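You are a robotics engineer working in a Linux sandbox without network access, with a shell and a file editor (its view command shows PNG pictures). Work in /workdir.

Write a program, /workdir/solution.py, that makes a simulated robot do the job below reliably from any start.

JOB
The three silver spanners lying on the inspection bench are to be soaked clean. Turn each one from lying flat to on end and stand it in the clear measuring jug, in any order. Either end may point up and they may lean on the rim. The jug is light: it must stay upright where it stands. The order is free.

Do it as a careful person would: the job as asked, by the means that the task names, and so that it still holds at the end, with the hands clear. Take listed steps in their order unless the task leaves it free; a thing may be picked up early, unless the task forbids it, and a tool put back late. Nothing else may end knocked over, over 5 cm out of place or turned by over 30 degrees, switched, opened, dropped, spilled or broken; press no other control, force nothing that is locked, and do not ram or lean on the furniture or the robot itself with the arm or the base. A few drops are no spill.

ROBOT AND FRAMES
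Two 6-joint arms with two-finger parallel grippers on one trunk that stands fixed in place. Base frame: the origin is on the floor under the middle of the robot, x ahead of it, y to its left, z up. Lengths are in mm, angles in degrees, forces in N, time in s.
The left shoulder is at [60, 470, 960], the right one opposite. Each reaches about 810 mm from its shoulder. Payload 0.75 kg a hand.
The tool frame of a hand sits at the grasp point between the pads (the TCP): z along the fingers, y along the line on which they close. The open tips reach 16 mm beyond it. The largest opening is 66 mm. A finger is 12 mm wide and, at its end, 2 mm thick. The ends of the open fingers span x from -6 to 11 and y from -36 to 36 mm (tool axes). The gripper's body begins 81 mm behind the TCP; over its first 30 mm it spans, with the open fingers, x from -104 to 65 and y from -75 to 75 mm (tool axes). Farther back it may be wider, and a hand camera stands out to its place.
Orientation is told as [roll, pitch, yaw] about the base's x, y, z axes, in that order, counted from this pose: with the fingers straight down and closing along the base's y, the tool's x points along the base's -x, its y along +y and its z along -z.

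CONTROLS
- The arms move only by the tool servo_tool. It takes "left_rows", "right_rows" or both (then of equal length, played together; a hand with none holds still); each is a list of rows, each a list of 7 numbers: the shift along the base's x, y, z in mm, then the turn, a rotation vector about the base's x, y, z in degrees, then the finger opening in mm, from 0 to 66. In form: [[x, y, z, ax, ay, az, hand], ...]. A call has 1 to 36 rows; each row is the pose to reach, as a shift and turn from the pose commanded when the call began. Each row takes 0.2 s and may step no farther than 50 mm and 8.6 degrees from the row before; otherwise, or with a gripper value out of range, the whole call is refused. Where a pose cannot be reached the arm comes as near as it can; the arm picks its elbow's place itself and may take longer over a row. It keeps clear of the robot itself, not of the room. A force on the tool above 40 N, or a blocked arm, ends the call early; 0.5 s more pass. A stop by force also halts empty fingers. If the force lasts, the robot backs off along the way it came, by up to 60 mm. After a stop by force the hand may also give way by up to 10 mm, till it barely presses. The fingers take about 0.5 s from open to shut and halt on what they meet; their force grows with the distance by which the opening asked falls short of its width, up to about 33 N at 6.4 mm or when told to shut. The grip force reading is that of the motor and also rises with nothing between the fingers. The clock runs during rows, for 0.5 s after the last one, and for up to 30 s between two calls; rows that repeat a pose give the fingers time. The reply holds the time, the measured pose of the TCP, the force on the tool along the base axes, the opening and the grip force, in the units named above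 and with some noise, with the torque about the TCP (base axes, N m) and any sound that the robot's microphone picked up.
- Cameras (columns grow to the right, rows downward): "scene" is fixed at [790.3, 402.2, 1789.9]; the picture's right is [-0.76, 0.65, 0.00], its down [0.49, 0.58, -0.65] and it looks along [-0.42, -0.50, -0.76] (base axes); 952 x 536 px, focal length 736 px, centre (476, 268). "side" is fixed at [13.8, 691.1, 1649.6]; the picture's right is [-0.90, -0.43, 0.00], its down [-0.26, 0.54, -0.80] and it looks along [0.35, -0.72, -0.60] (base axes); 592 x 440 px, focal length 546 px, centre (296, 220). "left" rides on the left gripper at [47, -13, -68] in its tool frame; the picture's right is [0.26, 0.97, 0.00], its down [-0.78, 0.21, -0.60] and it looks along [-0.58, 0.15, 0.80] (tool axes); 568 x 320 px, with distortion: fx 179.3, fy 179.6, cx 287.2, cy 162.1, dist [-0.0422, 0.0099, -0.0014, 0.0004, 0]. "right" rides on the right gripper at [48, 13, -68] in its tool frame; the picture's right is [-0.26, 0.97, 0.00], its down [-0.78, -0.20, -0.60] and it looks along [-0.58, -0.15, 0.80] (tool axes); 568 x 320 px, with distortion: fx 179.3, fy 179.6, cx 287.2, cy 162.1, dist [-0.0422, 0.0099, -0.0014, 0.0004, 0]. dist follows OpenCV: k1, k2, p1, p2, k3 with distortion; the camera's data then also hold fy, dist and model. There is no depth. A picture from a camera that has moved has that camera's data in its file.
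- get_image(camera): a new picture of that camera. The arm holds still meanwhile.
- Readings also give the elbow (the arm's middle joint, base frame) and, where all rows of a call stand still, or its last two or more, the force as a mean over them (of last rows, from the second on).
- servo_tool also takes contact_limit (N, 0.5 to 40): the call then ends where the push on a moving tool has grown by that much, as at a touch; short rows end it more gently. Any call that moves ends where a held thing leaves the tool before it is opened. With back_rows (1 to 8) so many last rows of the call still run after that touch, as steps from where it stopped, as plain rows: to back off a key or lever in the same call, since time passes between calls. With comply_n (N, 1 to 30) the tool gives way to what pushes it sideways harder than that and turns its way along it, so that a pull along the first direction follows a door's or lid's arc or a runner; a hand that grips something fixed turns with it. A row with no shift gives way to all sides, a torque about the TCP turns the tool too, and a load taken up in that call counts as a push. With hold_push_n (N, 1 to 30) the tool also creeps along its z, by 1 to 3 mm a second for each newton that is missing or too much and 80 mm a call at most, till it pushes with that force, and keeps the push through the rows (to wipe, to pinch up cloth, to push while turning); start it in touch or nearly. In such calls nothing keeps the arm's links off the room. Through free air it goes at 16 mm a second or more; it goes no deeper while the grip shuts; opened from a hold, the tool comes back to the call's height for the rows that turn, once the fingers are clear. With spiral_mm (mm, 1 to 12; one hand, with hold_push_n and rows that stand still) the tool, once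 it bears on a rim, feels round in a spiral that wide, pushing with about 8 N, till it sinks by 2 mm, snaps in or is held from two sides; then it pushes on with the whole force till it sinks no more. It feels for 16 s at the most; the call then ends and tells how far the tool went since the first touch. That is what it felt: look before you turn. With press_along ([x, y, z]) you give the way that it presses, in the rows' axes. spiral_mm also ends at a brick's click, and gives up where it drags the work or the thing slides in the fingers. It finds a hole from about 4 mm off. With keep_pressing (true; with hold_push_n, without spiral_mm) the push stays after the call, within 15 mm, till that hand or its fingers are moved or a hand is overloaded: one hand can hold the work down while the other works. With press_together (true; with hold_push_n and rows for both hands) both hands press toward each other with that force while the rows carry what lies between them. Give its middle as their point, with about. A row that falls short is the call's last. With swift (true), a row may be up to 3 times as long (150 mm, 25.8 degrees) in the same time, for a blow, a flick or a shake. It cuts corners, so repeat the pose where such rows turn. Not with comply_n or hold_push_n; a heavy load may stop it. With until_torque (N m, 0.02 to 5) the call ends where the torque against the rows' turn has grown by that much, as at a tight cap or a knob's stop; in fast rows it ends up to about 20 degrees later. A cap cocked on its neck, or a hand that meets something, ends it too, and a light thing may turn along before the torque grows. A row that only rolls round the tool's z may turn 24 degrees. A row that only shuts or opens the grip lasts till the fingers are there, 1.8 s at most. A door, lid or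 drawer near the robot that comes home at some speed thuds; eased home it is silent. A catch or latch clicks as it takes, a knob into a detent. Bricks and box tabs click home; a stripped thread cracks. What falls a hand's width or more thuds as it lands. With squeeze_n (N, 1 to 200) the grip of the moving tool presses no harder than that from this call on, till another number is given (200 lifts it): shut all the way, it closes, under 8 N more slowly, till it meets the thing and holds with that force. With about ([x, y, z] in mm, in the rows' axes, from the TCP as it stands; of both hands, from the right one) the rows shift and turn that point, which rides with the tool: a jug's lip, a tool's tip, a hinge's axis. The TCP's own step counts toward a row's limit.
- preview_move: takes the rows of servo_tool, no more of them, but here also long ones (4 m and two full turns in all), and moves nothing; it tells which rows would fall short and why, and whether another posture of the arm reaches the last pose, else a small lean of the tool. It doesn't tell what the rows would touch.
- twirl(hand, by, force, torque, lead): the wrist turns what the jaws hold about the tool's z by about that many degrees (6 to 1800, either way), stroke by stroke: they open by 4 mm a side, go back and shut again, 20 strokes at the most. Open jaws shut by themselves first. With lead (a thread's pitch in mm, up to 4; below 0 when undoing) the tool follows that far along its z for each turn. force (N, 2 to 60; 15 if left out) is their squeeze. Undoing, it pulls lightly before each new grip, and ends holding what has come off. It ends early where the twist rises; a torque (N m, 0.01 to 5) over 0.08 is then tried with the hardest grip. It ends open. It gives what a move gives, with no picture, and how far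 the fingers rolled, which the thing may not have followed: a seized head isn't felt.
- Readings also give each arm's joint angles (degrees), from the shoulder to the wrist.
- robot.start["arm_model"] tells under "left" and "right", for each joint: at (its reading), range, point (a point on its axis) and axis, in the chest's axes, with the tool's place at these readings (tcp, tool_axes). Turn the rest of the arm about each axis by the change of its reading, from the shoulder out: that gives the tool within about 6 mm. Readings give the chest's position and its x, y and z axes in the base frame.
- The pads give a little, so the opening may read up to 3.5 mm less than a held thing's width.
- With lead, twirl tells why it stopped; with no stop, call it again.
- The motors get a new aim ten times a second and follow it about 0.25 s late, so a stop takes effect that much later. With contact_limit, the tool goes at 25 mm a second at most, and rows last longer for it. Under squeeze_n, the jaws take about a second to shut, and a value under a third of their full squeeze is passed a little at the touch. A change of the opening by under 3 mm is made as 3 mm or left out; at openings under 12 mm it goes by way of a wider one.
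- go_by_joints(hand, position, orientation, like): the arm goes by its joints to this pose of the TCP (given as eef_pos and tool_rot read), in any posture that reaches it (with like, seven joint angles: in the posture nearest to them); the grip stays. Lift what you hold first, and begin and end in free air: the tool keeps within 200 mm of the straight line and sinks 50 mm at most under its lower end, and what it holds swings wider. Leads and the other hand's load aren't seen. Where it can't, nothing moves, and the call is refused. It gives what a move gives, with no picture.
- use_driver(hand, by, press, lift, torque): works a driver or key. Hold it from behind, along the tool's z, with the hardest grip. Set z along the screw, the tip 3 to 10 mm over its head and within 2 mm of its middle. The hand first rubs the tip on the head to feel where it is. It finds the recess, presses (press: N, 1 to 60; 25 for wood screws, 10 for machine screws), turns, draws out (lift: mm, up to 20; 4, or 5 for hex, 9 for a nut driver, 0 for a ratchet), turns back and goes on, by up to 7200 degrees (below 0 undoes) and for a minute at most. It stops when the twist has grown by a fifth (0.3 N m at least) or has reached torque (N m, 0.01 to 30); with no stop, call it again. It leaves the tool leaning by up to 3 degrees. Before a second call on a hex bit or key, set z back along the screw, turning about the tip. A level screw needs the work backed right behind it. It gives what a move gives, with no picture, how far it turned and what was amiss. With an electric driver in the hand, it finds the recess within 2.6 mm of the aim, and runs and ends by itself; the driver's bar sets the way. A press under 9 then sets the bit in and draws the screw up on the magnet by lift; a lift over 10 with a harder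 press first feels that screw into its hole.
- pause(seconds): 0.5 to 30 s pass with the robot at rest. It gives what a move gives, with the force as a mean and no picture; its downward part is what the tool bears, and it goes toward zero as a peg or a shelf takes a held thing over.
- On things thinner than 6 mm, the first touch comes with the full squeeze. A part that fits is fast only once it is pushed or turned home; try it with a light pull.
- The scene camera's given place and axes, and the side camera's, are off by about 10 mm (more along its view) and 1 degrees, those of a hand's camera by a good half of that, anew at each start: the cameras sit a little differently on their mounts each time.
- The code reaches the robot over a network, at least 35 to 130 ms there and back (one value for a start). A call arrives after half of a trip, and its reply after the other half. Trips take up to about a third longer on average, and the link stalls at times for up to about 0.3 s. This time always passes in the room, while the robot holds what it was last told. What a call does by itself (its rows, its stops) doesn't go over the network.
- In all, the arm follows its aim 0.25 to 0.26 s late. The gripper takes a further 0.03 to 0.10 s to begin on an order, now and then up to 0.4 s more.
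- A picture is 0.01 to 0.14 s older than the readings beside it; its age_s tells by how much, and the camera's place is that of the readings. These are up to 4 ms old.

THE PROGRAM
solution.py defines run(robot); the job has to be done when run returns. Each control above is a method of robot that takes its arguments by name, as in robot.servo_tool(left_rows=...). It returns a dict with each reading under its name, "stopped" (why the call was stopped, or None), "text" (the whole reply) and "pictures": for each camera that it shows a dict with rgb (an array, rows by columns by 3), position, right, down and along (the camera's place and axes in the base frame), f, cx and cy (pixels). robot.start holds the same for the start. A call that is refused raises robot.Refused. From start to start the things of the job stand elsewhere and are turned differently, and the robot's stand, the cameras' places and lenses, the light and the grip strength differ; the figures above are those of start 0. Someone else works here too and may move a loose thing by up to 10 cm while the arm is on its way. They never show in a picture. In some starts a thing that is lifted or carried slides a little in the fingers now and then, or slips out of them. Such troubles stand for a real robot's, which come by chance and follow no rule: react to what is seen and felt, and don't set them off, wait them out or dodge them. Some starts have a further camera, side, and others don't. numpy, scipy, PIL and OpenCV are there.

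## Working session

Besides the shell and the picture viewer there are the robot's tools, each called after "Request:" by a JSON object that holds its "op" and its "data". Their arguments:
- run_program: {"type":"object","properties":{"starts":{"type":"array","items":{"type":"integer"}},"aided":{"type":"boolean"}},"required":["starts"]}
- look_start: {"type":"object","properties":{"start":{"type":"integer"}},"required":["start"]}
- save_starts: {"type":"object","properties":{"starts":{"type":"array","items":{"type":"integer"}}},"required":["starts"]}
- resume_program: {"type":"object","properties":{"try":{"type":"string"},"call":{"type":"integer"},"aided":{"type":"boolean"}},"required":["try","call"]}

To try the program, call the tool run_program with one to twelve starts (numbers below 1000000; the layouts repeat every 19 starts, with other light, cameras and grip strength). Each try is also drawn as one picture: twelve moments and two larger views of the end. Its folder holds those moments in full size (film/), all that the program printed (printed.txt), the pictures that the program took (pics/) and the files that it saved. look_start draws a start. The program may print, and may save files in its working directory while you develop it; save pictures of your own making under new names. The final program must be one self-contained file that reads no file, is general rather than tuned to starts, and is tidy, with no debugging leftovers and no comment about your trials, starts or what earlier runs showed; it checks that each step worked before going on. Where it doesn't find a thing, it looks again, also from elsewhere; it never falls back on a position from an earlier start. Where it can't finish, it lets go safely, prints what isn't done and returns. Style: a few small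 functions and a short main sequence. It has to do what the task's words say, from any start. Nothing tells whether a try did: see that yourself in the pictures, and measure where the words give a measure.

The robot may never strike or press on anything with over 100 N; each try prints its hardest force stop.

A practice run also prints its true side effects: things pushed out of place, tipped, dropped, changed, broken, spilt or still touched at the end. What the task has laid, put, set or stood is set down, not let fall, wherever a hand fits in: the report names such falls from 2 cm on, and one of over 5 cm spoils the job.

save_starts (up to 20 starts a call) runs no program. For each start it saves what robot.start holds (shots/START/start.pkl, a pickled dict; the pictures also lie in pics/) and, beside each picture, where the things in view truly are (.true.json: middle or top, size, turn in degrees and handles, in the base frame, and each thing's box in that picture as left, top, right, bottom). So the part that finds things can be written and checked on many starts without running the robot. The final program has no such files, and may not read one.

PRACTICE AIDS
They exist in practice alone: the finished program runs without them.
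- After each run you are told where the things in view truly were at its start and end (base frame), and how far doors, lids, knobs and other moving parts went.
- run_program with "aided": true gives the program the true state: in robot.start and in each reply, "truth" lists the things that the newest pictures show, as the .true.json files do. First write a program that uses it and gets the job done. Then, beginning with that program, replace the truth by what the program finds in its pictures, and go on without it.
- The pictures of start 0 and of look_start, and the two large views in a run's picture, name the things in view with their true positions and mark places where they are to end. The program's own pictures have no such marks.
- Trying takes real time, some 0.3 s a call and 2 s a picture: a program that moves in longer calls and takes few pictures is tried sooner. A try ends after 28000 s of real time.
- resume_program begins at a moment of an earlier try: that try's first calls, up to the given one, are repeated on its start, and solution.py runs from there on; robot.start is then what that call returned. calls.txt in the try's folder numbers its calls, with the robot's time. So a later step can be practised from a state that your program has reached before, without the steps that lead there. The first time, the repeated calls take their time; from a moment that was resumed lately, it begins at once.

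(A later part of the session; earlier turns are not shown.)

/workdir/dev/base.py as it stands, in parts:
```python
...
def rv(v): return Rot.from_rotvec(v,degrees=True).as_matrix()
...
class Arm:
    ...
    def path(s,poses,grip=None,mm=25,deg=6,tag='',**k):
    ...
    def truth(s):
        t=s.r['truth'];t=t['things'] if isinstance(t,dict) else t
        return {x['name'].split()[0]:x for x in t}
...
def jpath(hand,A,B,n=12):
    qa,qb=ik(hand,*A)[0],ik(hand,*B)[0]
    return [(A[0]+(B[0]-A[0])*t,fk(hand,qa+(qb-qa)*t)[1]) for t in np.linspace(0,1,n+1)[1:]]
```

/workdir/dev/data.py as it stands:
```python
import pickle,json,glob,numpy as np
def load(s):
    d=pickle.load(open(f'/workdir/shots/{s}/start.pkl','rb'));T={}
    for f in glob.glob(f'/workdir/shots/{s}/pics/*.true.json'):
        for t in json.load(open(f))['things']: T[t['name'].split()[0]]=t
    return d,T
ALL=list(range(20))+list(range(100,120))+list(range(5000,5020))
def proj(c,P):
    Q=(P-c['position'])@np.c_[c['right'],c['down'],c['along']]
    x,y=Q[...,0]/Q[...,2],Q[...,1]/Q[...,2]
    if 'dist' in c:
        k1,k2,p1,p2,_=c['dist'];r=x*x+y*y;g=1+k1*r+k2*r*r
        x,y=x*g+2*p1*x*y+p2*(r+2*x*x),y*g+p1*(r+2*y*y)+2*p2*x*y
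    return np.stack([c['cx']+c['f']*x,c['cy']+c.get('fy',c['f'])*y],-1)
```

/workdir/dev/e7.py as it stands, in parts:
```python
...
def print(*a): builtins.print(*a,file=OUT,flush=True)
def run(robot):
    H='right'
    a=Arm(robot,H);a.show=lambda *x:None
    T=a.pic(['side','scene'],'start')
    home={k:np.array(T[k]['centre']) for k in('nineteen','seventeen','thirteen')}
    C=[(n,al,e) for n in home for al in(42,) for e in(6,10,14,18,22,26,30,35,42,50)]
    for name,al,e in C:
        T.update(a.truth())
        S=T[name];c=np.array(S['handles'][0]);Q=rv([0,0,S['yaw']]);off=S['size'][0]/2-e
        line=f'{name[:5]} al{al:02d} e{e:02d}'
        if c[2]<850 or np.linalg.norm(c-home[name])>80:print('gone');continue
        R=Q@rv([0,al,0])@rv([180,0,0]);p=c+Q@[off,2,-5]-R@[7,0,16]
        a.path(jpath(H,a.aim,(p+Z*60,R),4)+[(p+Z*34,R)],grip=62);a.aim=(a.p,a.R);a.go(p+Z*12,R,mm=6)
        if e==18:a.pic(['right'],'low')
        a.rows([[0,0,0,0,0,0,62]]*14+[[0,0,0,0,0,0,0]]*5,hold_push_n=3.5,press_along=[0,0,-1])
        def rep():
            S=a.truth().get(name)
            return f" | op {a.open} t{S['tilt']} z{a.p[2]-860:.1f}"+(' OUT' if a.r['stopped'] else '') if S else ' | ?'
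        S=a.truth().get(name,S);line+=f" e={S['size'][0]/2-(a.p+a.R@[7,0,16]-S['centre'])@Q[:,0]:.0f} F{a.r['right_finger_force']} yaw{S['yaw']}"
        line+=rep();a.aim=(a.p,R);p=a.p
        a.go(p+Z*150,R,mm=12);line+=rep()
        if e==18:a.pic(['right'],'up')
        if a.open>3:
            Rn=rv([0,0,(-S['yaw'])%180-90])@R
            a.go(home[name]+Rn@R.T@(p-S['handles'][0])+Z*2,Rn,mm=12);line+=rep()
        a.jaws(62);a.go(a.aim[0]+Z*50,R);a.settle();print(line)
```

```bash
cd /workdir && cat runs/010_*/out.txt | cut -c1-200
```

```text
ninet al42 e06 e=58 F20.8 yaw-85.0 | op 0.0 t1 z23.7 | op 61.7 t1 z150.3 | op 61.7 t1 z23.6
ninet al42 e10 e=-15 F21.2 yaw-85.0 | op 0.0 t1 z9.6 | op 61.9 t1 z140.2 | op 62.4 t1 z18.4
ninet al42 e14 e=-7 F21.4 yaw-80.0 | op 0.0 t1 z16.9 | op 62.2 t1 z145.0 | op 62.2 t1 z18.6
ninet al42 e18 e=17 F27.0 yaw-79.0 | op 42.5 t1 z17.5 | op 62.4 t1 z143.1 | op 62.4 t1 z18.3
ninet al42 e22 e=22 F26.8 yaw-79.0 | op 42.5 t1 z17.5 | op 62.4 t1 z142.2 | op 62.6 t1 z18.1
ninet al42 e26 e=24 F27.3 yaw-78.0 | op 42.7 t1 z17.9 | op 61.7 t1 z143.7 | op 61.9 t1 z18.7
ninet al42 e30 e=28 F26.9 yaw-76.0 | op 42.7 t1 z17.7 | op 61.7 t1 z142.5 | op 61.7 t1 z18.5
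ninet al42 e35 e=34 F26.4 yaw-75.0 | op 39.8 t1 z18.3 | op 61.9 t1 z142.4 | op 61.9 t1 z18.3
ninet al42 e42 e=45 F26.2 yaw-76.0 | op 27.4 t1 z18.1 | op 62.4 t1 z142.1 | op 62.4 t1 z18.5
ninet al42 e50 e=48 F26.5 yaw-75.0 | op 26.4 t1 z17.2 | op 62.4 t1 z139.4 | op 62.6 t1 z18.0
seven al42 e06 e=-7 F20.9 yaw-88.0 | op 0.0 t1 z17.3 | op 62.2 t1 z146.1 | op 62.2 t1 z18.9
seven al42 e10 e=-18 F20.9 yaw-91.0 | op 0.0 t1 z17.0 | op 62.2 t1 z144.3 | op 62.2 t1 z18.5
seven al42 e14 e=-4 F21.4 yaw-93.0 | op 0.0 t1 z17.2 | op 61.7 t1 z143.7 | op 61.7 t1 z18.5
seven al42 e18 e=19 F27.3 yaw-93.0 | op 37.9 t1 z17.5 | op 61.9 t1 z141.1 | op 61.9 t1 z18.5
seven al42 e22 e=24 F26.8 yaw-93.0 | op 37.9 t1 z17.7 | op 61.9 t1 z140.1 | op 61.9 t1 z18.5
seven al42 e26 e=27 F26.9 yaw-93.0 | op 37.9 t1 z17.7 | op 61.9 t1 z140.5 | op 61.9 t1 z18.4
seven al42 e30 e=33 F26.6 yaw-94.0 | op 35.3 t1 z17.6 | op 62.2 t1 z140.2 | op 62.2 t1 z18.3
seven al42 e35 e=40 F26.3 yaw-96.0 | op 24.5 t1 z19.0 | op 62.4 t1 z140.0 | op 62.4 t1 z18.7
seven al42 e42 e=44 F26.8 yaw-96.0 | op 23.5 t1 z17.3 | op 61.7 t1 z139.0 | op 61.9 t1 z18.6
seven al42 e50 e=52 F27.4 yaw-96.0 | op 21.1 t1 z17.3 | op 61.7 t1 z137.8 | op 61.9 t1 z18.5
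thirt al42 e06 e=-3 F21.3 yaw-86.0 | op 0.0 t1 z17.7 | op 61.9 t1 z145.5 | op 61.9 t1 z16.4
thirt al42 e10 e=-21 F19.2 yaw-88.0 | op 0.0 t1 z17.6 | op 61.7 t1 z146.3 | op 61.9 t1 z19.0
thirt al42 e14 e=14 F26.6 yaw-87.0 | op 28.8 t2 z17.9 | op 61.7 t1 z144.1 | op 61.9 t1 z18.7
thirt al42 e18 e=19 F26.3 yaw-88.0 | op 28.6 t1 z18.0 | op 61.4 t1 z141.9 | op 61.9 t1 z18.7
thirt al42 e22 e=25 F26.5 yaw-89.0 | op 27.4 t2 z17.9 | op 62.4 t1 z144.3 | op 62.4 t1 z18.8
thirt al42 e26 e=32 F27.0 yaw-99.0 | op 21.8 t1 z18.2 | op 61.9 t1 z141.9 | op 61.9 t1 z16.0
thirt al42 e30 e=33 F28.2 yaw-101.0 | op 18.5 t1 z17.9 | op 62.2 t1 z141.7 | op 62.2 t1 z16.4
thirt al42 e35 e=36 F27.2 yaw-101.0 | op 17.5 t1 z17.9 | op 62.2 t1 z140.4 | op 61.7 t1 z16.2
thirt al42 e42 e=45 F26.8 yaw-101.0 | op 15.1 t1 z17.9 | op 61.9 t1 z140.0 | op 62.4 t1 z18.6
thirt al42 e50 e=53 F26.6 yaw-100.0 | op 14.2 t1 z17.6 | op 61.9 t1 z139.7 | op 62.4 t1 z19.0
ninet al42 e06 e=55 F31.4 yaw-87.0 | op 23.8 t1 z12.5 | op 61.7 t1 z138.8 | op 61.4 t1 z13.9
ninet al42 e10 e=-15 F21.8 yaw-82.0 | op 0.0 t1 z7.9 | op 23.8 t1 z10.1 OUT | op 60.1 t1 z11.6 OUT
ninet al42 e14 e=-8 F22.4 yaw-80.0 | op 0.0 t1 z11.4 | op 61.9 t1 z137.4 | op 61.4 t1 z13.2
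ninet al42 e18 e=16 F31.3 yaw-79.0 | op 42.5 t1 z12.0 | op 61.6 t1 z136.9 | op 61.6 t1 z13.4
ninet al42 e22 e=18 F31.3 yaw-77.0 | op 42.5 t1 z11.7 | op 61.6 t1 z135.7 | op 60.8 t1 z13.4
ninet al42 e26 e=24 F31.0 yaw-75.0 | op 42.7 t1 z11.8 | op 61.6 t1 z135.4 | op 61.6 t1 z15.8
ninet al42 e30 e=28 F31.3 yaw-74.0 | op 42.3 t1 z11.7 | op 62.3 t1 z136.2 | op 62.3 t1 z14.8
ninet al42 e35 e=34 F30.8 yaw-73.0 | op 41.8 t1 z11.8 | op 61.7 t1 z133.3 | op 61.6 t1 z14.4
ninet al42 e42 e=49 F30.5 yaw-82.0 | op 26.6 t1 z12.5 | op 61.6 t1 z133.7 | op 61.0 t1 z18.6
ninet al42 e50 e=52 F30.7 yaw-81.0 | op 25.4 t1 z12.1 | op 62.3 t1 z131.9 | op 61.7 t1 z15.1
seven al42 e06 e=-13 F24.5 yaw-86.0 | op 0.0 t1 z12.1 | op 36.2 t1 z13.3 OUT | op 62.3 t1 z13.8
seven al42 e10 e=-30 F24.7 yaw-83.0 | op 0.0 t1 z11.8 | op 39.2 t1 z12.9 OUT | op 61.7 t1 z13.4
seven al42 e14 e=13 F30.6 yaw-81.0 | op 38.0 t1 z12.4 | op 61.9 t1 z136.5 | op 61.7 t1 z13.7
seven al42 e18 e=17 F30.6 yaw-78.0 | op 38.0 t1 z12.4 | op 61.9 t1 z135.9 | op 61.4 t1 z13.4
seven al42 e22 e=22 F30.3 yaw-75.0 | op 38.0 t1 z12.1 | op 61.9 t1 z134.3 | op 61.7 t1 z13.3
seven al42 e26 e=26 F30.7 yaw-73.0 | op 37.4 t1 z11.7 | op 61.4 t1 z12.4 OUT | op 62.3 t1 z13.9
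seven al42 e30 e=28 F31.0 yaw-75.0 | op 37.3 t1 z11.9 | op 62.3 t1 z133.6 | op 61.9 t1 z13.2
seven al42 e35 e=43 F30.2 yaw-81.0 | op 24.1 t1 z13.3 | op 62.1 t1 z132.6 | op 61.6 t1 z12.9
seven al42 e42 e=44 F30.8 yaw-80.0 | op 23.4 t1 z13.0 | op 62.5 t1 z133.1 | op 62.3 t1 z13.6
seven al42 e50 e=55 F22.1 yaw-77.0 | op 0.0 t1 z75.7 | op 61.9 t1 z194.7 | op 61.9 t1 z59.6
thirt al42 e06 e=-36 F23.7 yaw-87.0 | op 0.0 t1 z12.3 | op 61.7 t1 z141.9 | op 61.6 t1 z13.6
thirt al42 e10 e=13 F30.8 yaw-84.0 | op 28.4 t1 z12.6 | op 61.6 t1 z139.9 | op 61.2 t1 z14.0
thirt al42 e14 e=15 F30.9 yaw-81.0 | op 28.6 t1 z12.3 | op 56.9 t1 z13.3 OUT | op 61.7 t1 z14.2
thirt al42 e18 e=17 F31.0 yaw-77.0 | op 28.6 t1 z12.1 | op 61.6 t1 z139.6 | op 61.6 t1 z13.9
thirt al42 e22 e=22 F31.1 yaw-75.0 | op 28.1 t1 z12.0 | op 62.1 t1 z138.1 | op 61.9 t1 z13.9
thirt al42 e26 e=24 F30.7 yaw-71.0 | op 28.1 t1 z11.6 | op 62.1 t1 z138.0 | op 61.7 t1 z13.8
thirt al42 e30 e=34 F30.5 yaw-77.0 | op 18.0 t1 z12.2 | op 61.9 t1 z136.3 | op 61.9 t1 z13.1
thirt al42 e35 e=36 F31.1 yaw-74.0 | op 17.5 t1 z11.8 | op 61.6 t1 z135.8 | op 61.0 t1 z13.8
thirt al42 e42 e=39 F29.8 yaw-70.0 | op 16.6 t1 z11.4 | op 62.3 t1 z135.1 | op 62.6 t1 z13.8
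thirt al42 e50 e=47 F31.1 yaw-68.0 | op 14.8 t1 z11.0 | op 61.7 t1 z134.2 | op 62.3 t1 z13.5
```

```bash
cd /workdir && python3 - <<'E'
s=open('dev/e7.py').read()
s=s.replace("for al in(42,) for e in(6,10,14,18,22,26,30,35,42,50)]","for al in(42,30) for e in(15,19,23,27,31)]\n    a.path(jpath(H,a.aim,(home['thirteen']+[0,-80,170],rv([0,0,-90])@rv([0,40,0])@rv([180,0,0]))))")
s=s.replace("        T.update(a.truth())\n","        T.update(a.truth());e=round(e*dict(n=1,s=.9,t=.7)[name[0]])\n",1)
s=s.replace("line+=rep();a.aim=(a.p,R);p=a.p","line+=rep();a.aim=(a.p,R);p=a.p;a.grip=0").replace("e==18","e in(23,21,16)")
open('dev/e7.py','w').write(s)
E
cat dev/base.py dev/e7.py > solution.py
```

```text
(no output)
```

Request:
{"op": "run_program", "data": {"starts": [9,12], "aided": true}}

```text
start 9: the program ran to its end; ended at 340 s after 159 calls; force stops 0; side effects: spanner on the floor; picture: runs/011_start9/film.png
truly, at the start (base frame, mm): nineteen millimetre spanner middle [390.0, -50.0, 865.0], turned -90.0 degrees; measuring jug middle [515.0, -90.0, 932.0], turned 0.0 degrees; seventeen millimetre spanner middle [330.0, -50.0, 865.0], turned -90.0 degrees; thirteen millimetre spanner middle [270.0, -50.0, 864.0], turned -90.0 degrees; press lever middle [402.0, 256.0, 1180.0], turned to -0.0 degrees (shut 0.0, open 100.0); oil can middle [360.0, 500.0, 953.0], turned -15.0 degrees; press ram middle [360.0, 200.0, 1052.0], slid to -0.0 (shut 0.0, open 60.0); oil pad tin middle [535.0, 510.0, 870.0], turned -90.0 degrees; rubber stamp middle [550.0, 380.0, 899.0], turned -10.0 degrees; degreaser spray bottle trigger middle [680.0, 551.0, 1040.0], turned to -0.0 degrees (shut 0.0, open 20.0); steel end plug middle [495.0, 265.0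, 871.0], turned 50.0 degrees
truly, at the end (base frame, mm): nineteen millimetre spanner middle [268.0, -68.0, 864.0], turned -137.0 degrees; measuring jug middle [516.0, -89.0, 932.0], turned 0.0 degrees; seventeen millimetre spanner middle [266.0, -25.0, 863.0], turned -142.0 degrees; thirteen millimetre spanner middle [245.0, 173.0, 4.0], turned 58.0 degrees; press lever middle [402.0, 256.0, 1180.0], turned to -0.0 degrees (shut 0.0, open 100.0); oil can middle [360.0, 500.0, 953.0], turned -15.0 degrees; press ram middle [360.0, 200.0, 1052.0], slid to -0.0 (shut 0.0, open 60.0); oil pad tin middle [535.0, 510.0, 870.0], turned -90.0 degrees; rubber stamp middle [550.0, 380.0, 899.0], turned -10.0 degrees; steel end plug middle [500.0, 120.0, 871.0], turned -90.0 degrees; degreaser spray bottle trigger middle [680.0, 551.0, 1040.0], turned to -0.0 degrees (shut 0.0, open 20.0); steel end plug middle [495.0, 265.0, 871.0], turned 50.0 degrees
truly, parts that move: press lever turns from 0 (shut) to 100 (open) degrees: -0 at the start, -0 to -0 on the way, -0 at the end; press ram slides from 0 (shut) to 60 (open) mm: -0 at the start, -0 to -0 on the way, -0 at the end; degreaser spray bottle trigger turns from 0 (shut) to 20 (open) degrees: -0 at the start, -0 to -0 on the way, -0 at the end

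start 12: the program ran to its end; ended at 529 s after 239 calls; force stops 2, the hardest at 40 N; side effects: none; picture: runs/011_start12/film.png
truly, at the start (base frame, mm): nineteen millimetre spanner middle [440.0, -50.0, 865.0], turned -90.0 degrees; measuring jug middle [565.0, -90.0, 932.0], turned 0.0 degrees; seventeen millimetre spanner middle [380.0, -50.0, 865.0], turned -90.0 degrees; thirteen millimetre spanner middle [320.0, -50.0, 864.0], turned -90.0 degrees; press lever middle [452.0, 256.0, 1180.0], turned to -0.0 degrees (shut 0.0, open 100.0); oil can middle [410.0, 500.0, 953.0], turned -15.0 degrees; press ram middle [410.0, 200.0, 1052.0], slid to -0.0 (shut 0.0, open 60.0); oil pad tin middle [585.0, 510.0, 870.0], turned -90.0 degrees; rubber stamp middle [600.0, 380.0, 899.0], turned -10.0 degrees
truly, at the end (base frame, mm): nineteen millimetre spanner middle [475.0, -79.0, 865.0], turned -121.0 degrees; measuring jug middle [570.0, -85.0, 932.0], turned -4.0 degrees; seventeen millimetre spanner middle [385.0, -50.0, 876.0], turned -90.0 degrees; thirteen millimetre spanner middle [305.0, -74.0, 864.0], turned -90.0 degrees; press lever middle [452.0, 256.0, 1180.0], turned to -0.0 degrees (shut 0.0, open 100.0); oil can middle [410.0, 500.0, 953.0], turned -15.0 degrees; press ram middle [410.0, 200.0, 1052.0], slid to -0.0 (shut 0.0, open 60.0); steel end plug middle [550.0, 120.0, 871.0], turned -90.0 degrees; steel end plug middle [560.0, 190.0, 871.0], turned -20.0 degrees; oil pad tin middle [585.0, 510.0, 870.0], turned -90.0 degrees; rubber stamp middle [600.0, 380.0, 899.0], turned -10.0 degrees
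truly, parts that move: press lever turns from 0 (shut) to 100 (open) degrees: -0 at the start, -0 to -0 on the way, -0 at the end; press ram slides from 0 (shut) to 60 (open) mm: -0 at the start, -0 to -0 on the way, -0 at the end; jaw drawer slides from 0 (shut) to 380 (open) mm: 0 at the start, 0 to 0 on the way, 0 at the end
```

```bash
cd /workdir && cat runs/011_*/out.txt | cut -c1-200
```

```text
ninet al42 e15 e=-5 F21.1 yaw-88.0 | op 0.0 t1 z17.1 | op 0.0 t1 z143.6
ninet al42 e19 e=20 F27.0 yaw-87.0 | op 42.7 t1 z17.4 | op 0.0 t1 z143.3 OUT
ninet al42 e23 e=25 F26.9 yaw-97.0 | op 42.7 t1 z17.1 | op 42.7 t37 z135.3 | op 42.7 t2 z17.8
ninet al42 e27 e=25 F27.3 yaw-86.0 | op 42.7 t1 z17.5 | op 42.7 t39 z139.4 | op 42.7 t2 z17.6
ninet al42 e31 e=31 F27.5 yaw-87.0 | op 42.2 t1 z17.5 | op 0.0 t1 z91.2 OUT
ninet al30 e15 e=14 F27.0 yaw-85.0 | op 42.5 t1 z18.0 | op 0.0 t1 z130.1 OUT
ninet al30 e19 e=19 F27.1 yaw-96.0 | op 42.2 t1 z21.5 | op 0.0 t1 z38.7 OUT
ninet al30 e23 e=23 F26.5 yaw-97.0 | op 42.7 t1 z20.3 | op 42.7 t39 z143.6 | op 42.5 t1 z20.9
ninet al30 e27 e=26 F27.9 yaw-86.0 | op 42.7 t1 z17.9 | op 42.0 t38 z139.5 | op 0.0 t1 z57.4 OUT
ninet al30 e31 e=33 F26.9 yaw-89.0 | op 39.8 t1 z18.2 | op 0.0 t1 z45.9 OUT
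seven al42 e14 e=7 F21.1 yaw-116.0 | op 0.0 t1 z17.1 | op 0.0 t1 z144.1
seven al42 e17 e=19 F26.9 yaw-115.0 | op 37.9 t1 z17.8 | op 0.0 t1 z143.9 OUT
seven al42 e21 e=21 F27.5 yaw-113.0 | op 10.8 t1 z19.7 | op 0.0 t16 z136.1 OUT
seven al42 e24 e=24 F26.7 yaw-117.0 | op 38.2 t17 z18.1 | op 37.7 t49 z141.1 | op 0.0 t179 z106.8 OUT
seven al42 e28 e=30 F27.2 yaw-118.0 | op 37.2 t179 z18.6 | op 0.0 t179 z135.0 OUT
seven al30 e14 e=13 F27.0 yaw-110.0 | op 37.9 t179 z16.8 | op 0.0 t179 z149.4 OUT
seven al30 e17 e=16 F27.1 yaw-102.0 | op 37.9 t179 z18.1 | op 0.0 t179 z149.6 OUT
seven al30 e21 e=22 F27.8 yaw-90.0 | op 37.9 t179 z17.9 | op 37.9 t136 z145.6 | op 37.9 t178 z18.0
seven al30 e24 e=24 F26.7 yaw-95.0 | op 37.7 t179 z17.7 | op 37.2 t137 z143.5 | op 0.0 t167 z143.0 OUT
seven al30 e28 e=31 F27.2 yaw-80.0 | op 6.5 t88 z17.5 | op 6.5 t90 z144.3 | op 6.5 t87 z17.5
thirt al42 e10 e=-13 F0.1 yaw-92.0 | op 0.0 t1 z17.7 OUT | op 0.0 t1 z156.6
thirt al42 e13 e=15 F26.5 yaw-93.0 | op 28.3 t1 z18.1 | op 28.3 t2 z144.3 | op 28.3 t1 z18.4
thirt al42 e16 e=17 F26.5 yaw-89.0 | op 28.8 t1 z18.1 | op 28.8 t48 z144.8 | op 28.6 t2 z19.1
thirt al42 e19 e=19 F0.5 yaw-91.0 | op 45.6 t1 z18.1 OUT | op 28.8 t42 z153.9 | op 28.6 t3 z27.2
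thirt al42 e22 e=22 F26.9 yaw-86.0 | op 28.6 t1 z18.1 | op 0.0 t1 z135.9 OUT
thirt al30 e10 e=10 F27.3 yaw-85.0 | op 28.3 t1 z18.3 | op 0.0 t1 z104.2 OUT
thirt al30 e13 e=14 F27.0 yaw-91.0 | op 40.8 t1 z16.6 | op 28.6 t28 z148.7 | op 28.6 t2 z20.6
thirt al30 e16 e=16 F26.3 yaw-97.0 | op 28.8 t1 z17.9 | op 28.8 t32 z146.6 | op 28.6 t3 z19.2
thirt al30 e19 e=19 F27.2 yaw-90.0 | op 28.6 t1 z17.9 | op 28.6 t44 z143.0 | op 28.3 t1 z18.0
thirt al30 e22 e=23 F25.8 yaw-85.0 | op 26.9 t1 z17.8 | op 0.0 t1 z89.6 OUT
ninet al42 e15 e=-18 F24.7 yaw-89.0 | op 0.0 t1 z12.0 | op 0.0 t1 z137.1
ninet al42 e19 e=19 F31.1 yaw-87.0 | op 42.5 t1 z12.8 | op 0.0 t1 z136.5 OUT
ninet al42 e23 e=23 F31.0 yaw-103.0 | op 42.7 t1 z14.6 | op 42.7 t36 z131.8 | op 42.5 t2 z14.8
ninet al42 e27 e=26 F31.0 yaw-88.0 | op 42.3 t1 z12.7 | op 42.1 t40 z136.1 | op 42.1 t2 z13.6
ninet al42 e31 e=29 F30.4 yaw-86.0 | op 41.9 t1 z12.8 | op 41.8 t39 z134.2 | op 0.0 t1 z106.1 OUT
ninet al30 e15 e=14 F30.8 yaw-89.0 | op 42.7 t1 z15.2 | op 0.0 t1 z44.0 OUT
ninet al30 e19 e=19 F30.1 yaw-93.0 | op 42.7 t1 z15.9 | op 42.7 t40 z142.0 | op 42.7 t2 z16.5
ninet al30 e23 e=23 F31.2 yaw-89.0 | op 42.7 t1 z15.3 | op 42.7 t39 z138.7 | op 42.5 t2 z16.8
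ninet al30 e27 e=23 F31.3 yaw-87.0 | op 42.7 t1 z15.1 | op 42.7 t40 z140.4 | op 42.5 t2 z17.2
ninet al30 e31 e=30 F31.0 yaw-88.0 | op 41.6 t1 z15.2 | op 41.6 t40 z138.0 | op 0.0 t1 z106.7 OUT
seven al42 e14 e=14 F24.6 yaw-94.0 | op 0.0 t1 z18.7 | op 0.0 t1 z145.3
seven al42 e17 e=17 F23.8 yaw-100.0 | op 0.0 t1 z19.1 | op 0.0 t1 z147.2
seven al42 e21 e=20 F24.3 yaw-110.0 | op 0.0 t1 z20.0 | op 0.0 t1 z148.8
seven al42 e24 e=24 F18.2 yaw-119.0 | op 0.0 t1 z21.0 | op 0.0 t1 z149.1
seven al42 e28 e=28 F31.0 yaw-120.0 | op 59.0 t1 z21.8 | op 59.0 t1 z21.8 | op 59.0 t1 z21.8
seven al30 e14 e=15 F24.1 yaw-123.0 | op 0.0 t1 z25.2 | op 0.0 t1 z154.3
seven al30 e17 e=17 F20.9 yaw-128.0 | op 0.0 t2 z24.9 | op 0.0 t2 z155.5
seven al30 e21 e=21 F21.4 yaw-132.0 | op 0.0 t2 z23.6 | op 0.0 t1 z151.9
seven al30 e24 e=24 F23.6 yaw-138.0 | op 0.0 t13 z20.4 | op 0.0 t2 z150.1
seven al30 e28 e=26 F18.7 yaw-142.0 | op 0.0 t19 z18.3 | op 0.0 t2 z148.5
gone
gone
gone
gone
gone
gone
gone
gone
gone
gone
```

```bash
cd /workdir && python3 - <<'E'
import pickle
d=pickle.load(open('shots/0/start.pkl','rb'))
m=d['arm_model']['right']
for k,v in m.items(): print(k,v if k!='joints' else [(j['at'],j['range']) for j in v])
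print(list(d.keys()));print({k:v for k,v in d['pictures']['right'].items() if k!='rgb'})
E
mkdir -p src && cat > src/a_geometry.py <<'E'
"""Stands three spanners on end in a measuring jug.

Lengths are in mm and angles in degrees; poses are 4 x 4 matrices in the base frame.
A spanner's x points to its open end, the jug's x to its handle and the press's y to its back.
"""
from itertools import combinations, product

import cv2
import numpy as np
from numpy.linalg import inv, norm
from scipy.spatial.transform import Rotation

BENCH = 860.0
WORK_AREA = np.array([[150, -600], [800, 600]])
LENGTHS = {13: 175.0, 17: 202.0, 19: 216.0}
JUG_HEIGHT, JUG_FLOOR, JUG_FOOT, JUG_RIM = 145.0, 4.0, 50.0, 59.0
JUG_HANDLE = [(58, 0, 131), (88, 0, 130), (96, 0, 118), (92, 0, 35)]
PRESS_BODY = [((-55, -55, 0), (55, 170, 22)), ((-30, 80, 22), (30, 150, 170)), ((-30, -30, 170), (30, 150, 240))]


# ---------------------------------------------------------------- geometry

def vec(x=0, y=0, z=0):
    return np.stack(np.broadcast_arrays(x, y, z), -1).astype(float)


def heading(angle):
    return vec(np.cos(np.radians(angle)), np.sin(np.radians(angle)))


def bearing(v):
    return np.degrees(np.arctan2(v[..., 1], v[..., 0]))


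def unit(v):
    return v / norm(v, axis=-1, keepdims=True)


def frame(shift=(0, 0, 0), turn=(0, 0, 0)):
    """Poses from shifts and rotation vectors."""
    shift, turn = np.broadcast_arrays(np.asarray(shift, float), np.radians(turn))
    pose = np.zeros(shift.shape[:-1] + (4, 4))
    pose[..., :3, :3] = Rotation.from_rotvec(turn.reshape(-1, 3).copy()).as_matrix().reshape(shift.shape + (3,))
    pose[..., :3, 3], pose[..., 3, 3] = shift, 1
    return pose


def spot(pose):
    return pose[..., :3, 3]


def turn_between(first, second):
    return Rotation.from_matrix(second[:3, :3] @ first[:3, :3].T).as_rotvec(degrees=True)


def raised(pose, height):
    return frame(vec(z=height)) @ pose


def place(pose, points):
    return points @ np.swapaxes(pose[..., :3, :3], -1, -2) + pose[..., None, :3, 3]


def grid(*axes):
    return np.stack(np.meshgrid(*axes, indexing="ij"), -1).reshape(-1, len(axes))


def fill(boxes, step):
    """Points throughout boxes that are given by their lowest and highest corners."""
    return np.concatenate([grid(*(np.linspace(a, b, int((b - a) / step) + 2) for a, b in zip(*box))) for box in boxes])


def search(score, spread, rounds, count=300):
    """Narrows a random cloud of parameters down on the best score(parameters, round)."""
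    rng = np.random.default_rng(0)
    cloud = rng.normal(size=(count * 6, len(spread)))
    for stage in rounds:
        value = score(cloud * spread, stage)
        best = cloud[np.argsort(-value)[:count // 10]]
        a, b, c = best[rng.integers(len(best), size=(3, count))]
        cloud = np.r_[best, a + (b - c) * rng.uniform(0.1, 0.7, (count, 1)) + rng.normal(size=a.shape) * 0.02 * stage]
    return best[0] * spread, value.max()


E
cat > src/b_vision.py <<'E'
# ---------------------------------------------------------------- seeing

def strokes(points, step):
    """Cuts a polyline into short pieces of equal length."""
    points = np.asarray(points, float)
    run = np.r_[0, np.cumsum(norm(np.diff(points, axis=0), axis=1))]
    cuts = np.linspace(0, run[-1], max(2, round(run[-1] / step) + 1))
    line = np.stack([np.interp(cuts, run, column) for column in points.T], 1)
    return np.stack([line[:-1], line[1:]], 1)


def arc(centre, radius, first=0, last=360):
    return centre + radius * heading(np.linspace(first, last, 60))


def spanner_outline(size):
    """The edges of shank, ring and fork."""
    half, ring, head = LENGTHS[size] / 2, 0.7 * size + 1.4, 1.14 * size
    along = np.linspace(2 * ring - half, half - 1.85 * head, 8)
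    width = size * np.array([0.48, 0.48, 0.49, 0.5, 0.52, 0.55, 0.61, 0.76])
    jaw = frame((half - 0.95 * head, 0.1 * size, 0), (0, 0, 15))
    shank = [strokes(vec(along, side * width), 7) for side in (1, -1)]
    rings = [strokes(arc((ring - half, 0, 0), radius), 4) for radius in (ring, 0.55 * size)]
    fork = [strokes(place(jaw, line), 4) for side in (1, -1) for line in
            (arc((0, 0, 0), head, side * 35, side * 130), vec([-0.2 * size, 0.9 * size], side * size / 2))]
    return [np.concatenate(part) for part in (shank, rings, fork)]


def jug_outline(eye):
    """Rim, foot and flanks of the jug as seen from a point in its own frame."""
    slant = (JUG_FOOT + (JUG_RIM - JUG_FOOT) * eye[2] / JUG_HEIGHT) / norm(eye[:2])
    sides = heading(bearing(eye) + np.degrees(np.arccos(min(slant, 0.95))) * np.array([1, -1]))
    flanks = [strokes([side * JUG_FOOT, side * JUG_RIM + vec(z=JUG_HEIGHT)], 7) for side in sides]
    return [strokes(arc((0, 0, JUG_HEIGHT), JUG_RIM), 7), strokes(arc((0, 0, 2), JUG_FOOT), 7), np.concatenate(flanks)]


class View:
    """A picture with its camera, ready for matching outlines against its edges."""

    def __init__(self, picture):
        self.lens, self.rgb, self.blurred = picture, np.uint8(picture["rgb"]), {}
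        self.focal = np.array([picture["f"], picture.get("fy", picture["f"])])
        self.centre = np.array([picture["cx"], picture["cy"]]) - 0.5
        self.dist = np.array(picture.get("dist", np.zeros(5)), float)
        self.pose = frame(picture["position"])
        self.pose[:3, :3] = np.c_[picture["right"], picture["down"], picture["along"]]
        self.grey = cv2.GaussianBlur(self.rgb.astype(np.float32).mean(2), (0, 0), 0.6)
        gx, gy = cv2.Scharr(self.grey, -1, 1, 0) / 32, cv2.Scharr(self.grey, -1, 0, 1) / 32
        power = gx * gx + gy * gy
        self.edges = np.dstack([gy * gy - gx * gx, -2 * gx * gy]) / (power + 8 * np.percentile(power, 30) + 0.3)[..., None]

    def project(self, poses, points):
        """Columns and rows of the points at each pose."""
        x, y, z = np.moveaxis(np.float32(inv(self.pose) @ poses)[..., :3, :] @ np.float32(np.c_[points, np.ones(len(points))].T), -2, 0)
        x, y = np.where(z > 5, x, 1e3) / np.maximum(z, 5), y / np.maximum(z, 5)
        k1, k2, p1, p2, _, fx, fy, cx, cy = np.float32([*self.dist, *self.focal, *self.centre])
        r = np.minimum(x * x + y * y, 6)
        bulge = 1 + k1 * r + k2 * r * r + 2 * p1 * y + 2 * p2 * x
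        return cx + fx * (x * bulge + p2 * r), cy + fy * (y * bulge + p1 * r)

    def on_bench(self, pixels):
        """Where the pixels lie if they show something as high as a lying spanner."""
        flat = cv2.undistortPoints((pixels.reshape(-1, 1, 2) - self.centre) / self.focal, np.eye(3), self.dist)
        rays = vec(*flat[:, 0].T, 1) @ self.pose[:3, :3].T
        return spot(self.pose) + rays * (BENCH + 6 - self.pose[2, 3]) / np.minimum(rays[:, 2:], -0.01)

    def match(self, poses, parts, blur):
        """For each pose and part: how well the picture's edges run along the outline."""
        if blur not in self.blurred:
            self.blurred[blur] = cv2.GaussianBlur(self.edges, (0, 0), blur) - 0.7 * cv2.GaussianBlur(self.edges, (0, 0), 3 * blur)
        fits = []
        for part in parts:
            u, v = self.project(poses, part.swapaxes(0, 1).reshape(-1, 3))
            (u, next_u), (v, next_v) = np.hsplit(u, 2), np.hsplit(v, 2)
            du, dv = next_u - u, next_v - v
            seen = cv2.remap(self.blurred[blur], u + du / 2, v + dv / 2, cv2.INTER_LINEAR)
            fits.append(np.mean((seen[..., 0] * (du * du - dv * dv) + seen[..., 1] * 2 * du * dv) / (du * du + dv * dv + 1e-6), 1))
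        return np.stack(fits, 1)


def all_parts(fits):
    """A score that is high only if every part of an outline is seen."""
    return (fits.mean(1) + fits.min(1)) / 2


def best_apart(poses, score, count, gap):
    """The best of many poses, no two of them nearer than the gap."""
    value = np.concatenate([score(batch) for batch in np.array_split(poses, len(poses) // 4000 + 1)])
    for _ in range(count):
        if value.max() > 0:
            best = poses[value.argmax()]
            value[norm(spot(poses) - spot(best), axis=1) < gap] = 0
            yield best


def find_spanners(view):
    """Things that look like lying spanners, as (score, length, pose), the best first."""
    outline = spanner_outline(17)

    def varied(pose, along, across, yaw, length, roll=0):
        scale = np.eye(4) * np.c_[vec(length, length, length) / LENGTHS[17], np.ones(len(length))][:, None]
        return pose @ frame(vec(along, across), vec(z=yaw)) @ frame(turn=vec(roll)) @ scale

    lines = cv2.createLineSegmentDetector().detect(np.uint8(view.grey))[0]
    ends = view.on_bench(np.zeros(4) if lines is None else lines).reshape(-1, 2, 3)
    middle, run = ends.mean(1), ends[:, 1] - ends[:, 0]
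    keep = (abs(norm(run, axis=1) - 130) < 95) & np.all((middle[:, :2] > WORK_AREA[0]) & (middle[:, :2] < WORK_AREA[1]), 1)
    if not keep.any():
        return []
    seeds = varied(frame(middle[keep], vec(z=bearing(run[keep])))[:, None],
                   *grid(np.arange(-50, 51, 5), (-7, 0, 7), (0, 180), (170, 186, 202, 220)).T).reshape(-1, 4, 4)
    found = []
    for seed in best_apart(seeds, lambda poses: all_parts(view.match(poses, outline, 1.5)), 10, 25):
        length, start = norm(seed[:3, 0]) * LENGTHS[17], frame(spot(seed), vec(z=bearing(seed[:3, 0])))
        for side in start @ frame(turn=[(0, 0, 0), (180, 0, 0), (0, 180, 0), (0, 0, 180)]):
            x, score = search(lambda x, blur: all_parts(view.match(varied(side, *(x + (0, 0, 0, length)).T), outline, blur)),
                              (5, 2, 2, 10), (1.5, 1.5, 1, 1, 1), 100)
            found.append((score, length + x[3], side @ frame(vec(*x[:2]), vec(z=x[2]))))
    found.sort(key=lambda item: -item[0])
    return [item for i, item in enumerate(found) if not any(overlap(item[2], other[2]) for other in found[:i])]


def overlap(first, second):
    """Whether two poses are those of one and the same spanner."""
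    between = inv(first) @ second
    return abs(between[0, 3]) < 150 and abs(between[1, 3]) < 20 and abs(between[0, 0]) > 0.97


def find_jug(view):
    """The place that looks most like the jug, as (score, pose)."""
    def facing(poses):
        return frame(spot(poses), vec(z=bearing(spot(view.pose) - spot(poses))))

    seeds = facing(frame(grid(*(np.arange(a, b, 4) for a, b in WORK_AREA.T), [BENCH])))
    outline = jug_outline(vec(700, 0, view.pose[2, 3] - BENCH))
    found = [fit(view, seed, jug_outline(spot(inv(seed) @ view.pose)), (8, 8, 12, 1.5, 1.5, 0), (2, 2, 1.5, 1.5, 1, 1, 1), 100)
             for seed in best_apart(seeds, lambda poses: all_parts(view.match(poses, outline, 2)), 8, 20)]
    return sorted(found, key=lambda item: -item[0])


def fit(view, pose, outline, spread, blurs, count=300):
    """Shifts and turns an outline near a pose till it lies on the picture's edges; gives (score, pose)."""
    def score(x, blur):
        doubt = np.sum((x / np.maximum(spread, 1e-9)) ** 2, 1)
        return all_parts(view.match(pose @ frame(x[:, :3], x[:, 3:]), outline, blur)) - 0.002 / blur * doubt

    x, value = search(score, spread, blurs, count)
    return value, pose @ frame(x[:3], x[3:])


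E
cat > dev/t_detect.py <<'E'
import sys,time;sys.path.insert(0,'/workdir/dev')
from data import *
exec(open('/workdir/src/a_geometry.py').read()+open('/workdir/src/b_vision.py').read())
np.set_printoptions(precision=1,suppress=True,linewidth=200)
cv2.setNumThreads(1)
N={13:'thirteen',17:'seventeen',19:'nineteen'}
def one(a):
    s,c=a;d,T=load(s)
    if c=='hand':c='left' if d['left_eef_pos'][1]<400 else 'right'
    V=View(d['pictures'][c]);t=time.time();F=find_spanners(V);t1=time.time();J=find_jug(V);t2=time.time()
    line=f'{s:5d} {c:5s}'
    for sc,L,P in F[:4]:
        n=min(N,key=lambda n:norm(spot(P)-T[N[n]]['centre']));e=norm(spot(P)-T[N[n]]['centre']);dy=(bearing(P[:3,0])-T[N[n]]['yaw']+180)%360-180
        line+=f" | {sc:.2f} {L:3.0f} "+(f"{n} {e:2.0f} {dy:+3.0f}{'F' if P[2,2]<0 else ' '}" if e<45 else 'xxxxxxxxxx')
    j=np.array(T['measuring']['centre'])-15*heading(T['measuring']['yaw'])
    line+=' || '+' '.join(f"{sc:.2f}/{norm((spot(P)-j)[:2]):.0f}" for sc,P in J[:3])+f' t{t1-t:.1f},{t2-t1:.1f}'
    return line
if __name__=='__main__':
    from multiprocessing import Pool
    for l in Pool(2).imap(one,[(s,c) for c in sys.argv[1].split(',') for s in ALL[:int(sys.argv[2])]]):print(l)
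E
export OMP_NUM_THREADS=1 OPENBLAS_NUM_THREADS=1; time python3 dev/t_detect.py scene,side,hand 19
```

```text
at [49.31, 7.94, 0.0, 53.56, 0.08, 119.0, 49.09]
range [[-175.0, 175.0], [-104.0, 70.0], [0.0, 0.0], [2.0, 178.0], [-175.0, 175.0], [-105.0, 126.0], [-175.0, 175.0]]
point [[60.0, -470.0, -48.1], [60.0, -470.0, 0.0], [60.0, -470.0, 0.0], [125.5, -393.9, 288.9], [240.1, -260.6, 384.3], [297.4, -193.9, 432.0], [296.7, -194.6, 327.3]]
axis [[0.0, 0.0, 1.0], [-0.7582, 0.652, 0.0], [0.0, 0.0, 0.0], [-0.7582, 0.652, 0.0], [0.573, 0.6664, 0.4771], [-0.7587, 0.6515, 0.0012], [-0.0067, -0.0059, -1.0]]
slides [False, False, False, False, False, False, False]
tcp [296.1, -195.1, 232.3]
tool_axes [[-1.0, -0.0036, 0.0059], [-0.0037, 1.0, -0.0059], [-0.0059, -0.0059, -1.0]]
['stopped', 'text', 't', 'left_eef_pos', 'left_tool_rot', 'left_ft_force', 'left_moment', 'left_opening', 'left_finger_force', 'left_joint angles', 'left_elbow', 'right_eef_pos', 'right_tool_rot', 'right_ft_force', 'right_moment', 'right_opening', 'right_finger_force', 'right_joint angles', 'right_elbow', 'chest position', 'chest axes', 'pictures', 'arm_model']
{'position': array([ 249.6, -183. , 1260.4]), 'right': array([ 0.251 ,  0.968 , -0.0064]), 'down': array([ 0.7803, -0.1984,  0.5931]), 'along': array([ 0.5728, -0.1539, -0.8051]), 'f': 179.3, 'cx': 287.2, 'cy': 162.1, 'fy': 179.6, 'dist': array([-0.0422,  0.0099, -0.0014,  0.0004,  0.    ]), 'model': 'radial', 'age_s': 0.103}
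    0 scene | 0.34 200 17 17  -1  | 0.33 215 19 17  -1  | 0.30 175 13 18  -0  | 0.20 168 xxxxxxxxxx || 0.31/14 0.11/257 0.10/269 t0.8,0.9
    1 scene | 0.26 150 13 24  -8  | 0.23 150 19 40 -175F | 0.23 198 17 17  -0F | 0.21 190 xxxxxxxxxx || 0.25/19 0.13/256 0.11/295 t1.1,0.8
    2 scene | 0.28 164 17 33  -1  | 0.27 192 19 32  -0  | 0.26 224 xxxxxxxxxx | 0.23 198 xxxxxxxxxx || 0.23/41 0.12/441 0.11/128 t1.3,0.8
    3 scene | 0.31 172 13 15  -1  | 0.30 200 17 17  -1  | 0.27 218 19 18  -1  | 0.23 178 xxxxxxxxxx || 0.20/21 0.12/292 0.11/184 t0.9,0.9
    4 scene | 0.31 214 17  7  +1  | 0.27 231 19  5  +0  | 0.26 188 13  7  +1  | 0.20 174 xxxxxxxxxx || 0.31/10 0.12/529 0.11/558 t1.0,0.8
    5 scene | 0.27 160 17 42 -11F | 0.26 173 19 39  -3F | 0.24 164 xxxxxxxxxx | 0.24 173 xxxxxxxxxx || 0.29/21 0.28/25 0.14/314 t1.0,0.7
    6 scene | 0.31 224 19 24  +0  | 0.29 211 17 24  +1  | 0.27 186 13 23  +0  | 0.22 155 xxxxxxxxxx || 0.30/15 0.25/22 0.11/553 t1.0,1.0
    7 scene | 0.34 205 17 30  +1  | 0.31 218 19 28  +0  | 0.28 176 13 30  +3F | 0.26 158 xxxxxxxxxx || 0.34/18 0.31/15 0.12/154 t0.7,0.8
    8 scene | 0.29 196 17 21  +4  | 0.27 175 19 21  +3  | 0.27 184 xxxxxxxxxx | 0.26 171 13 23  +3  || 0.30/16 0.26/8 0.15/528 t0.9,0.8
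    9 scene | 0.33 197 17  9  +0  | 0.33 208 19 10  -0  | 0.29 172 13  7  +0  | 0.21 182 xxxxxxxxxx || 0.27/15 0.27/19 0.09/287 t1.0,0.9
   10 scene | 0.32 227 19 14  -1  | 0.29 213 17 13  -0  | 0.25 186 13 14  -0  | 0.21 199 xxxxxxxxxx || 0.30/16 0.26/21 0.14/519 t0.9,0.8
   11 scene | 0.23 202 17 24  -0F | 0.23 176 19 27  -0  | 0.21 171 13 23  -1F | 0.19 184 xxxxxxxxxx || 0.37/27 0.35/34 0.35/22 t1.3,1.0
   12 scene | 0.24 151 xxxxxxxxxx | 0.23 205 17 37  -1  | 0.22 186 19 28  +1  | 0.19 213 xxxxxxxxxx || 0.33/34 0.31/44 0.11/227 t0.7,0.5
   13 scene | 0.29 204 17  6  -2  | 0.28 213 19  4  -2  | 0.28 179 13  8  -2  | 0.27 188 xxxxxxxxxx || 0.36/7 0.34/5 0.12/263 t1.4,1.1
   14 scene | 0.37 202 17 23  +0  | 0.29 164 19 22  +2  | 0.29 177 13 22  +0  | 0.22 148 xxxxxxxxxx || 0.33/15 0.27/33 0.11/511 t0.9,0.8
   15 scene | 0.34 217 19 39  -1  | 0.34 200 17 37  -1  | 0.23 157 xxxxxxxxxx | 0.20 154 xxxxxxxxxx || 0.34/35 0.30/44 0.11/249 t0.9,0.9
   16 scene | 0.31 201 17 13  -0  | 0.31 213 19 15  -1  | 0.24 177 13 10  +1F | 0.23 197 xxxxxxxxxx || 0.27/15 0.12/326 0.11/432 t1.2,1.0
   17 scene | 0.32 213 17 12  +0  | 0.27 185 13 11  +0  | 0.26 229 19 12  -0  | 0.21 153 xxxxxxxxxx || 0.28/5 0.16/36 0.11/538 t1.1,0.7
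   18 scene | 0.35 213 17 25  +0  | 0.27 226 19 24  -0  | 0.25 183 13 26  +2F | 0.25 198 xxxxxxxxxx || 0.32/19 0.27/31 0.14/485 t1.2,1.0
    0 side  | 0.26 170 19 14  -8  | 0.23 137 xxxxxxxxxx | 0.22 191 17 14  +0F | 0.18 167 xxxxxxxxxx || 0.23/13 0.21/7 0.11/116 t1.0,0.8
    1 side  | 0.37 217 19  5  +0  | 0.36 201 17  4  +1  | 0.26 136 13 28  +2  | 0.26 155 xxxxxxxxxx || 0.34/10 0.13/364 0.12/343 t1.1,1.0
    2 side  | 0.34 198 17  3  +0  | 0.31 213 19  3  +0  | 0.25 173 13  5  +1  | 0.22 154 xxxxxxxxxx || 0.32/4 0.10/154 0.10/609 t1.0,0.8
    3 side  | 0.33 209 19  6  -0  | 0.23 218 17  5 +176  | 0.22 167 xxxxxxxxxx | 0.19 188 xxxxxxxxxx || 0.35/7 0.14/383 0.13/383 t0.9,0.8
    4 side  | 0.34 214 19  7  -0  | 0.33 200 17  9  +0  | 0.29 176 13 11  -1  | 0.21 166 xxxxxxxxxx || 0.35/10 0.09/42 0.08/361 t0.9,0.9
    5 side  | 0.34 199 17  6  +1  | 0.33 214 19  6  +0  | 0.28 176 13  5  +0  | 0.23 160 xxxxxxxxxx || 0.31/6 0.14/401 0.12/493 t1.0,0.8
    6 side  | 0.37 210 19  5  +0  | 0.20 185 xxxxxxxxxx | 0.17 196 xxxxxxxxxx | 0.17 213 17 18  -5  || 0.36/9 0.33/5 0.11/184 t1.0,1.2
    7 side  | 0.31 212 19  4  -1  | 0.29 203 17  3  -2  | 0.28 179 13  4  -0  | 0.27 163 xxxxxxxxxx || 0.36/5 0.35/4 0.14/237 t0.9,0.8
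    8 side  | 0.29 198 17 15 +175  | 0.28 208 19 15  +1  | 0.20 190 xxxxxxxxxx | 0.20 184 xxxxxxxxxx || 0.31/17 0.31/20 0.12/555 t1.3,0.8
    9 side  | 0.29 163 19 20  -5F | 0.27 183 17  7  -3F | 0.24 160 xxxxxxxxxx | 0.24 218 13 15  -8  || 0.28/6 0.28/8 0.12/146 t1.0,0.8
   10 side  | 0.34 217 19  2  +1  | 0.34 206 17  3  +1  | 0.31 179 13  6  +0  | 0.16 191 xxxxxxxxxx || 0.31/4 0.16/11 0.12/205 t1.2,0.8
   11 side  | 0.31 210 19 11  +1  | 0.27 172 13 15  +0  | 0.25 197 17 11  +1  | 0.21 184 xxxxxxxxxx || 0.28/5 0.13/532 0.12/536 t0.8,0.8
   12 side  | 0.38 218 19  9  -1  | 0.37 207 17  9  -0  | 0.31 181 13 10  -0  | 0.22 206 xxxxxxxxxx || 0.36/8 0.24/8 0.13/230 t1.4,0.9
   13 side  | 0.35 204 17 17  +0  | 0.33 215 19 16  +0  | 0.31 178 13 17  -0  | 0.24 155 xxxxxxxxxx || 0.36/14 0.13/347 0.12/335 t1.0,0.9
   14 side  | 0.39 218 19 16  +0  | 0.35 205 17 16  -0  | 0.27 181 13 15  -1  | 0.24 224 xxxxxxxxxx || 0.34/14 0.12/588 0.12/236 t1.1,0.8
   15 side  | 0.36 202 17  8  +1  | 0.35 217 19  7  +1  | 0.29 178 13 10  +1  | 0.23 172 xxxxxxxxxx || 0.30/5 0.13/565 0.12/621 t0.7,0.6
   16 side  | 0.35 204 17  5  -0  | 0.34 219 19  6  -1  | 0.28 177 13  5  -0  | 0.20 167 xxxxxxxxxx || 0.32/9 0.13/648 0.11/415 t0.7,0.6
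   17 side  | 0.26 202 17  7  +0  | 0.25 211 19  7  +1F | 0.25 155 xxxxxxxxxx | 0.22 178 xxxxxxxxxx || 0.30/3 0.12/316 0.12/364 t1.2,0.8
   18 side  | 0.35 202 17 15  -0  | 0.34 217 19 14  -1  | 0.29 177 13 14  +0  | 0.20 164 xxxxxxxxxx || 0.36/9 0.30/13 0.28/4 t0.5,0.6
    0 right | 0.30 181 13 21  +3  | 0.29 206 17 24  +3  | 0.27 134 xxxxxxxxxx | 0.24 189 xxxxxxxxxx || 0.16/508 0.16/492 0.15/477 t0.5,0.7
    1 right | 0.31 182 13 14  -3  | 0.28 208 17 13  -3  | 0.26 213 xxxxxxxxxx | 0.25 163 19 26  -4F || 0.26/19 0.16/523 0.16/514 t1.0,0.9
    2 right | 0.34 201 17 20  -1  | 0.26 167 13 29 -179  | 0.26 164 19 31 -179  | 0.24 151 xxxxxxxxxx || 0.20/20 0.19/286 0.19/289 t0.5,0.5
    3 right | 0.27 177 13 15  -0  | 0.23 211 xxxxxxxxxx | 0.22 202 xxxxxxxxxx | 0.19 139 17 15 +178  || 0.27/15 0.14/137 0.14/125 t0.9,0.8
    4 left  | 0.28 149 19 35  +0F | 0.28 179 13 15  -3  | 0.24 207 17 12  -4  | 0.24 193 19 37  -1F || 0.28/22 0.28/17 0.27/31 t0.6,0.7
    5 right | 0.34 194 19 38  -2  | 0.30 166 17 37  -2  | 0.25 155 xxxxxxxxxx | 0.19 159 xxxxxxxxxx || 0.18/45 0.17/330 0.16/147 t0.5,0.7
    6 left  | 0.25 200 17  9  -4F | 0.25 174 13 10  -6  | 0.22 173 xxxxxxxxxx | 0.21 185 xxxxxxxxxx || 0.16/545 0.15/143 0.14/218 t1.0,0.8
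    7 left  | 0.31 194 17 26  -2  | 0.29 165 13 28  -1  | 0.28 180 19 37  -0  | 0.25 177 xxxxxxxxxx || 0.18/279 0.16/397 0.15/272 t0.7,0.8
    8 right | 0.29 176 13 22  -2  | 0.29 200 17 23  -2  | 0.28 161 xxxxxxxxxx | 0.25 179 13 41  -2  || 0.31/31 0.30/30 0.20/47 t0.6,0.6
    9 right | 0.33 208 17 13  -0  | 0.30 180 13 12  -0  | 0.23 172 xxxxxxxxxx | 0.23 177 19 26  -0F || 0.34/9 0.33/13 0.24/28 t0.9,0.7
   10 left  | 0.29 178 13 17  +2  | 0.26 199 17 21  -1  | 0.24 253 xxxxxxxxxx | 0.23 150 xxxxxxxxxx || 0.24/29 0.24/44 0.16/530 t0.6,0.5
   11 right | 0.33 207 17 13  -3  | 0.29 173 13 13 +175  | 0.27 142 xxxxxxxxxx | 0.24 217 19 12  -0  || 0.33/18 0.28/21 0.16/447 t0.6,0.5
   12 right | 0.31 173 13 21  -3  | 0.29 196 17 22  -3  | 0.25 202 xxxxxxxxxx | 0.25 159 13 36  -5  || 0.21/28 0.17/515 0.17/507 t0.8,0.8
   13 left  | 0.30 203 19  9  -5  | 0.28 193 17 12  -4  | 0.25 211 xxxxxxxxxx | 0.25 163 13 18  -3  || 0.17/145 0.16/147 0.16/136 t0.6,0.5
   14 right | 0.30 211 17 34  +0  | 0.30 183 13 34  +0  | 0.27 176 xxxxxxxxxx | 0.26 158 xxxxxxxxxx || 0.26/34 0.17/178 0.17/182 t0.7,0.7
   15 right | 0.31 161 xxxxxxxxxx | 0.30 203 17  3  -1  | 0.29 180 13  3  -1  | 0.25 203 xxxxxxxxxx || 0.20/4 0.16/517 0.16/505 t0.5,0.5
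   16 left  | 0.26 180 13  9  +1  | 0.24 175 17  7  -2  | 0.23 154 xxxxxxxxxx | 0.23 170 xxxxxxxxxx || 0.19/3 0.16/504 0.15/510 t0.8,0.8
   17 right | 0.30 206 17 32  +4  | 0.30 181 13 27  +4  | 0.26 166 xxxxxxxxxx | 0.25 202 xxxxxxxxxx || 0.38/42 0.35/41 0.17/435 t0.5,0.5
   18 left  | 0.30 195 17 19  -1  | 0.28 177 19 31  +0  | 0.27 167 13 22  +3F | 0.24 229 xxxxxxxxxx || 0.15/359 0.14/384 0.12/546 t0.5,0.5
real	0m49.266s
user	1m29.717s
sys	0m5.740s
```

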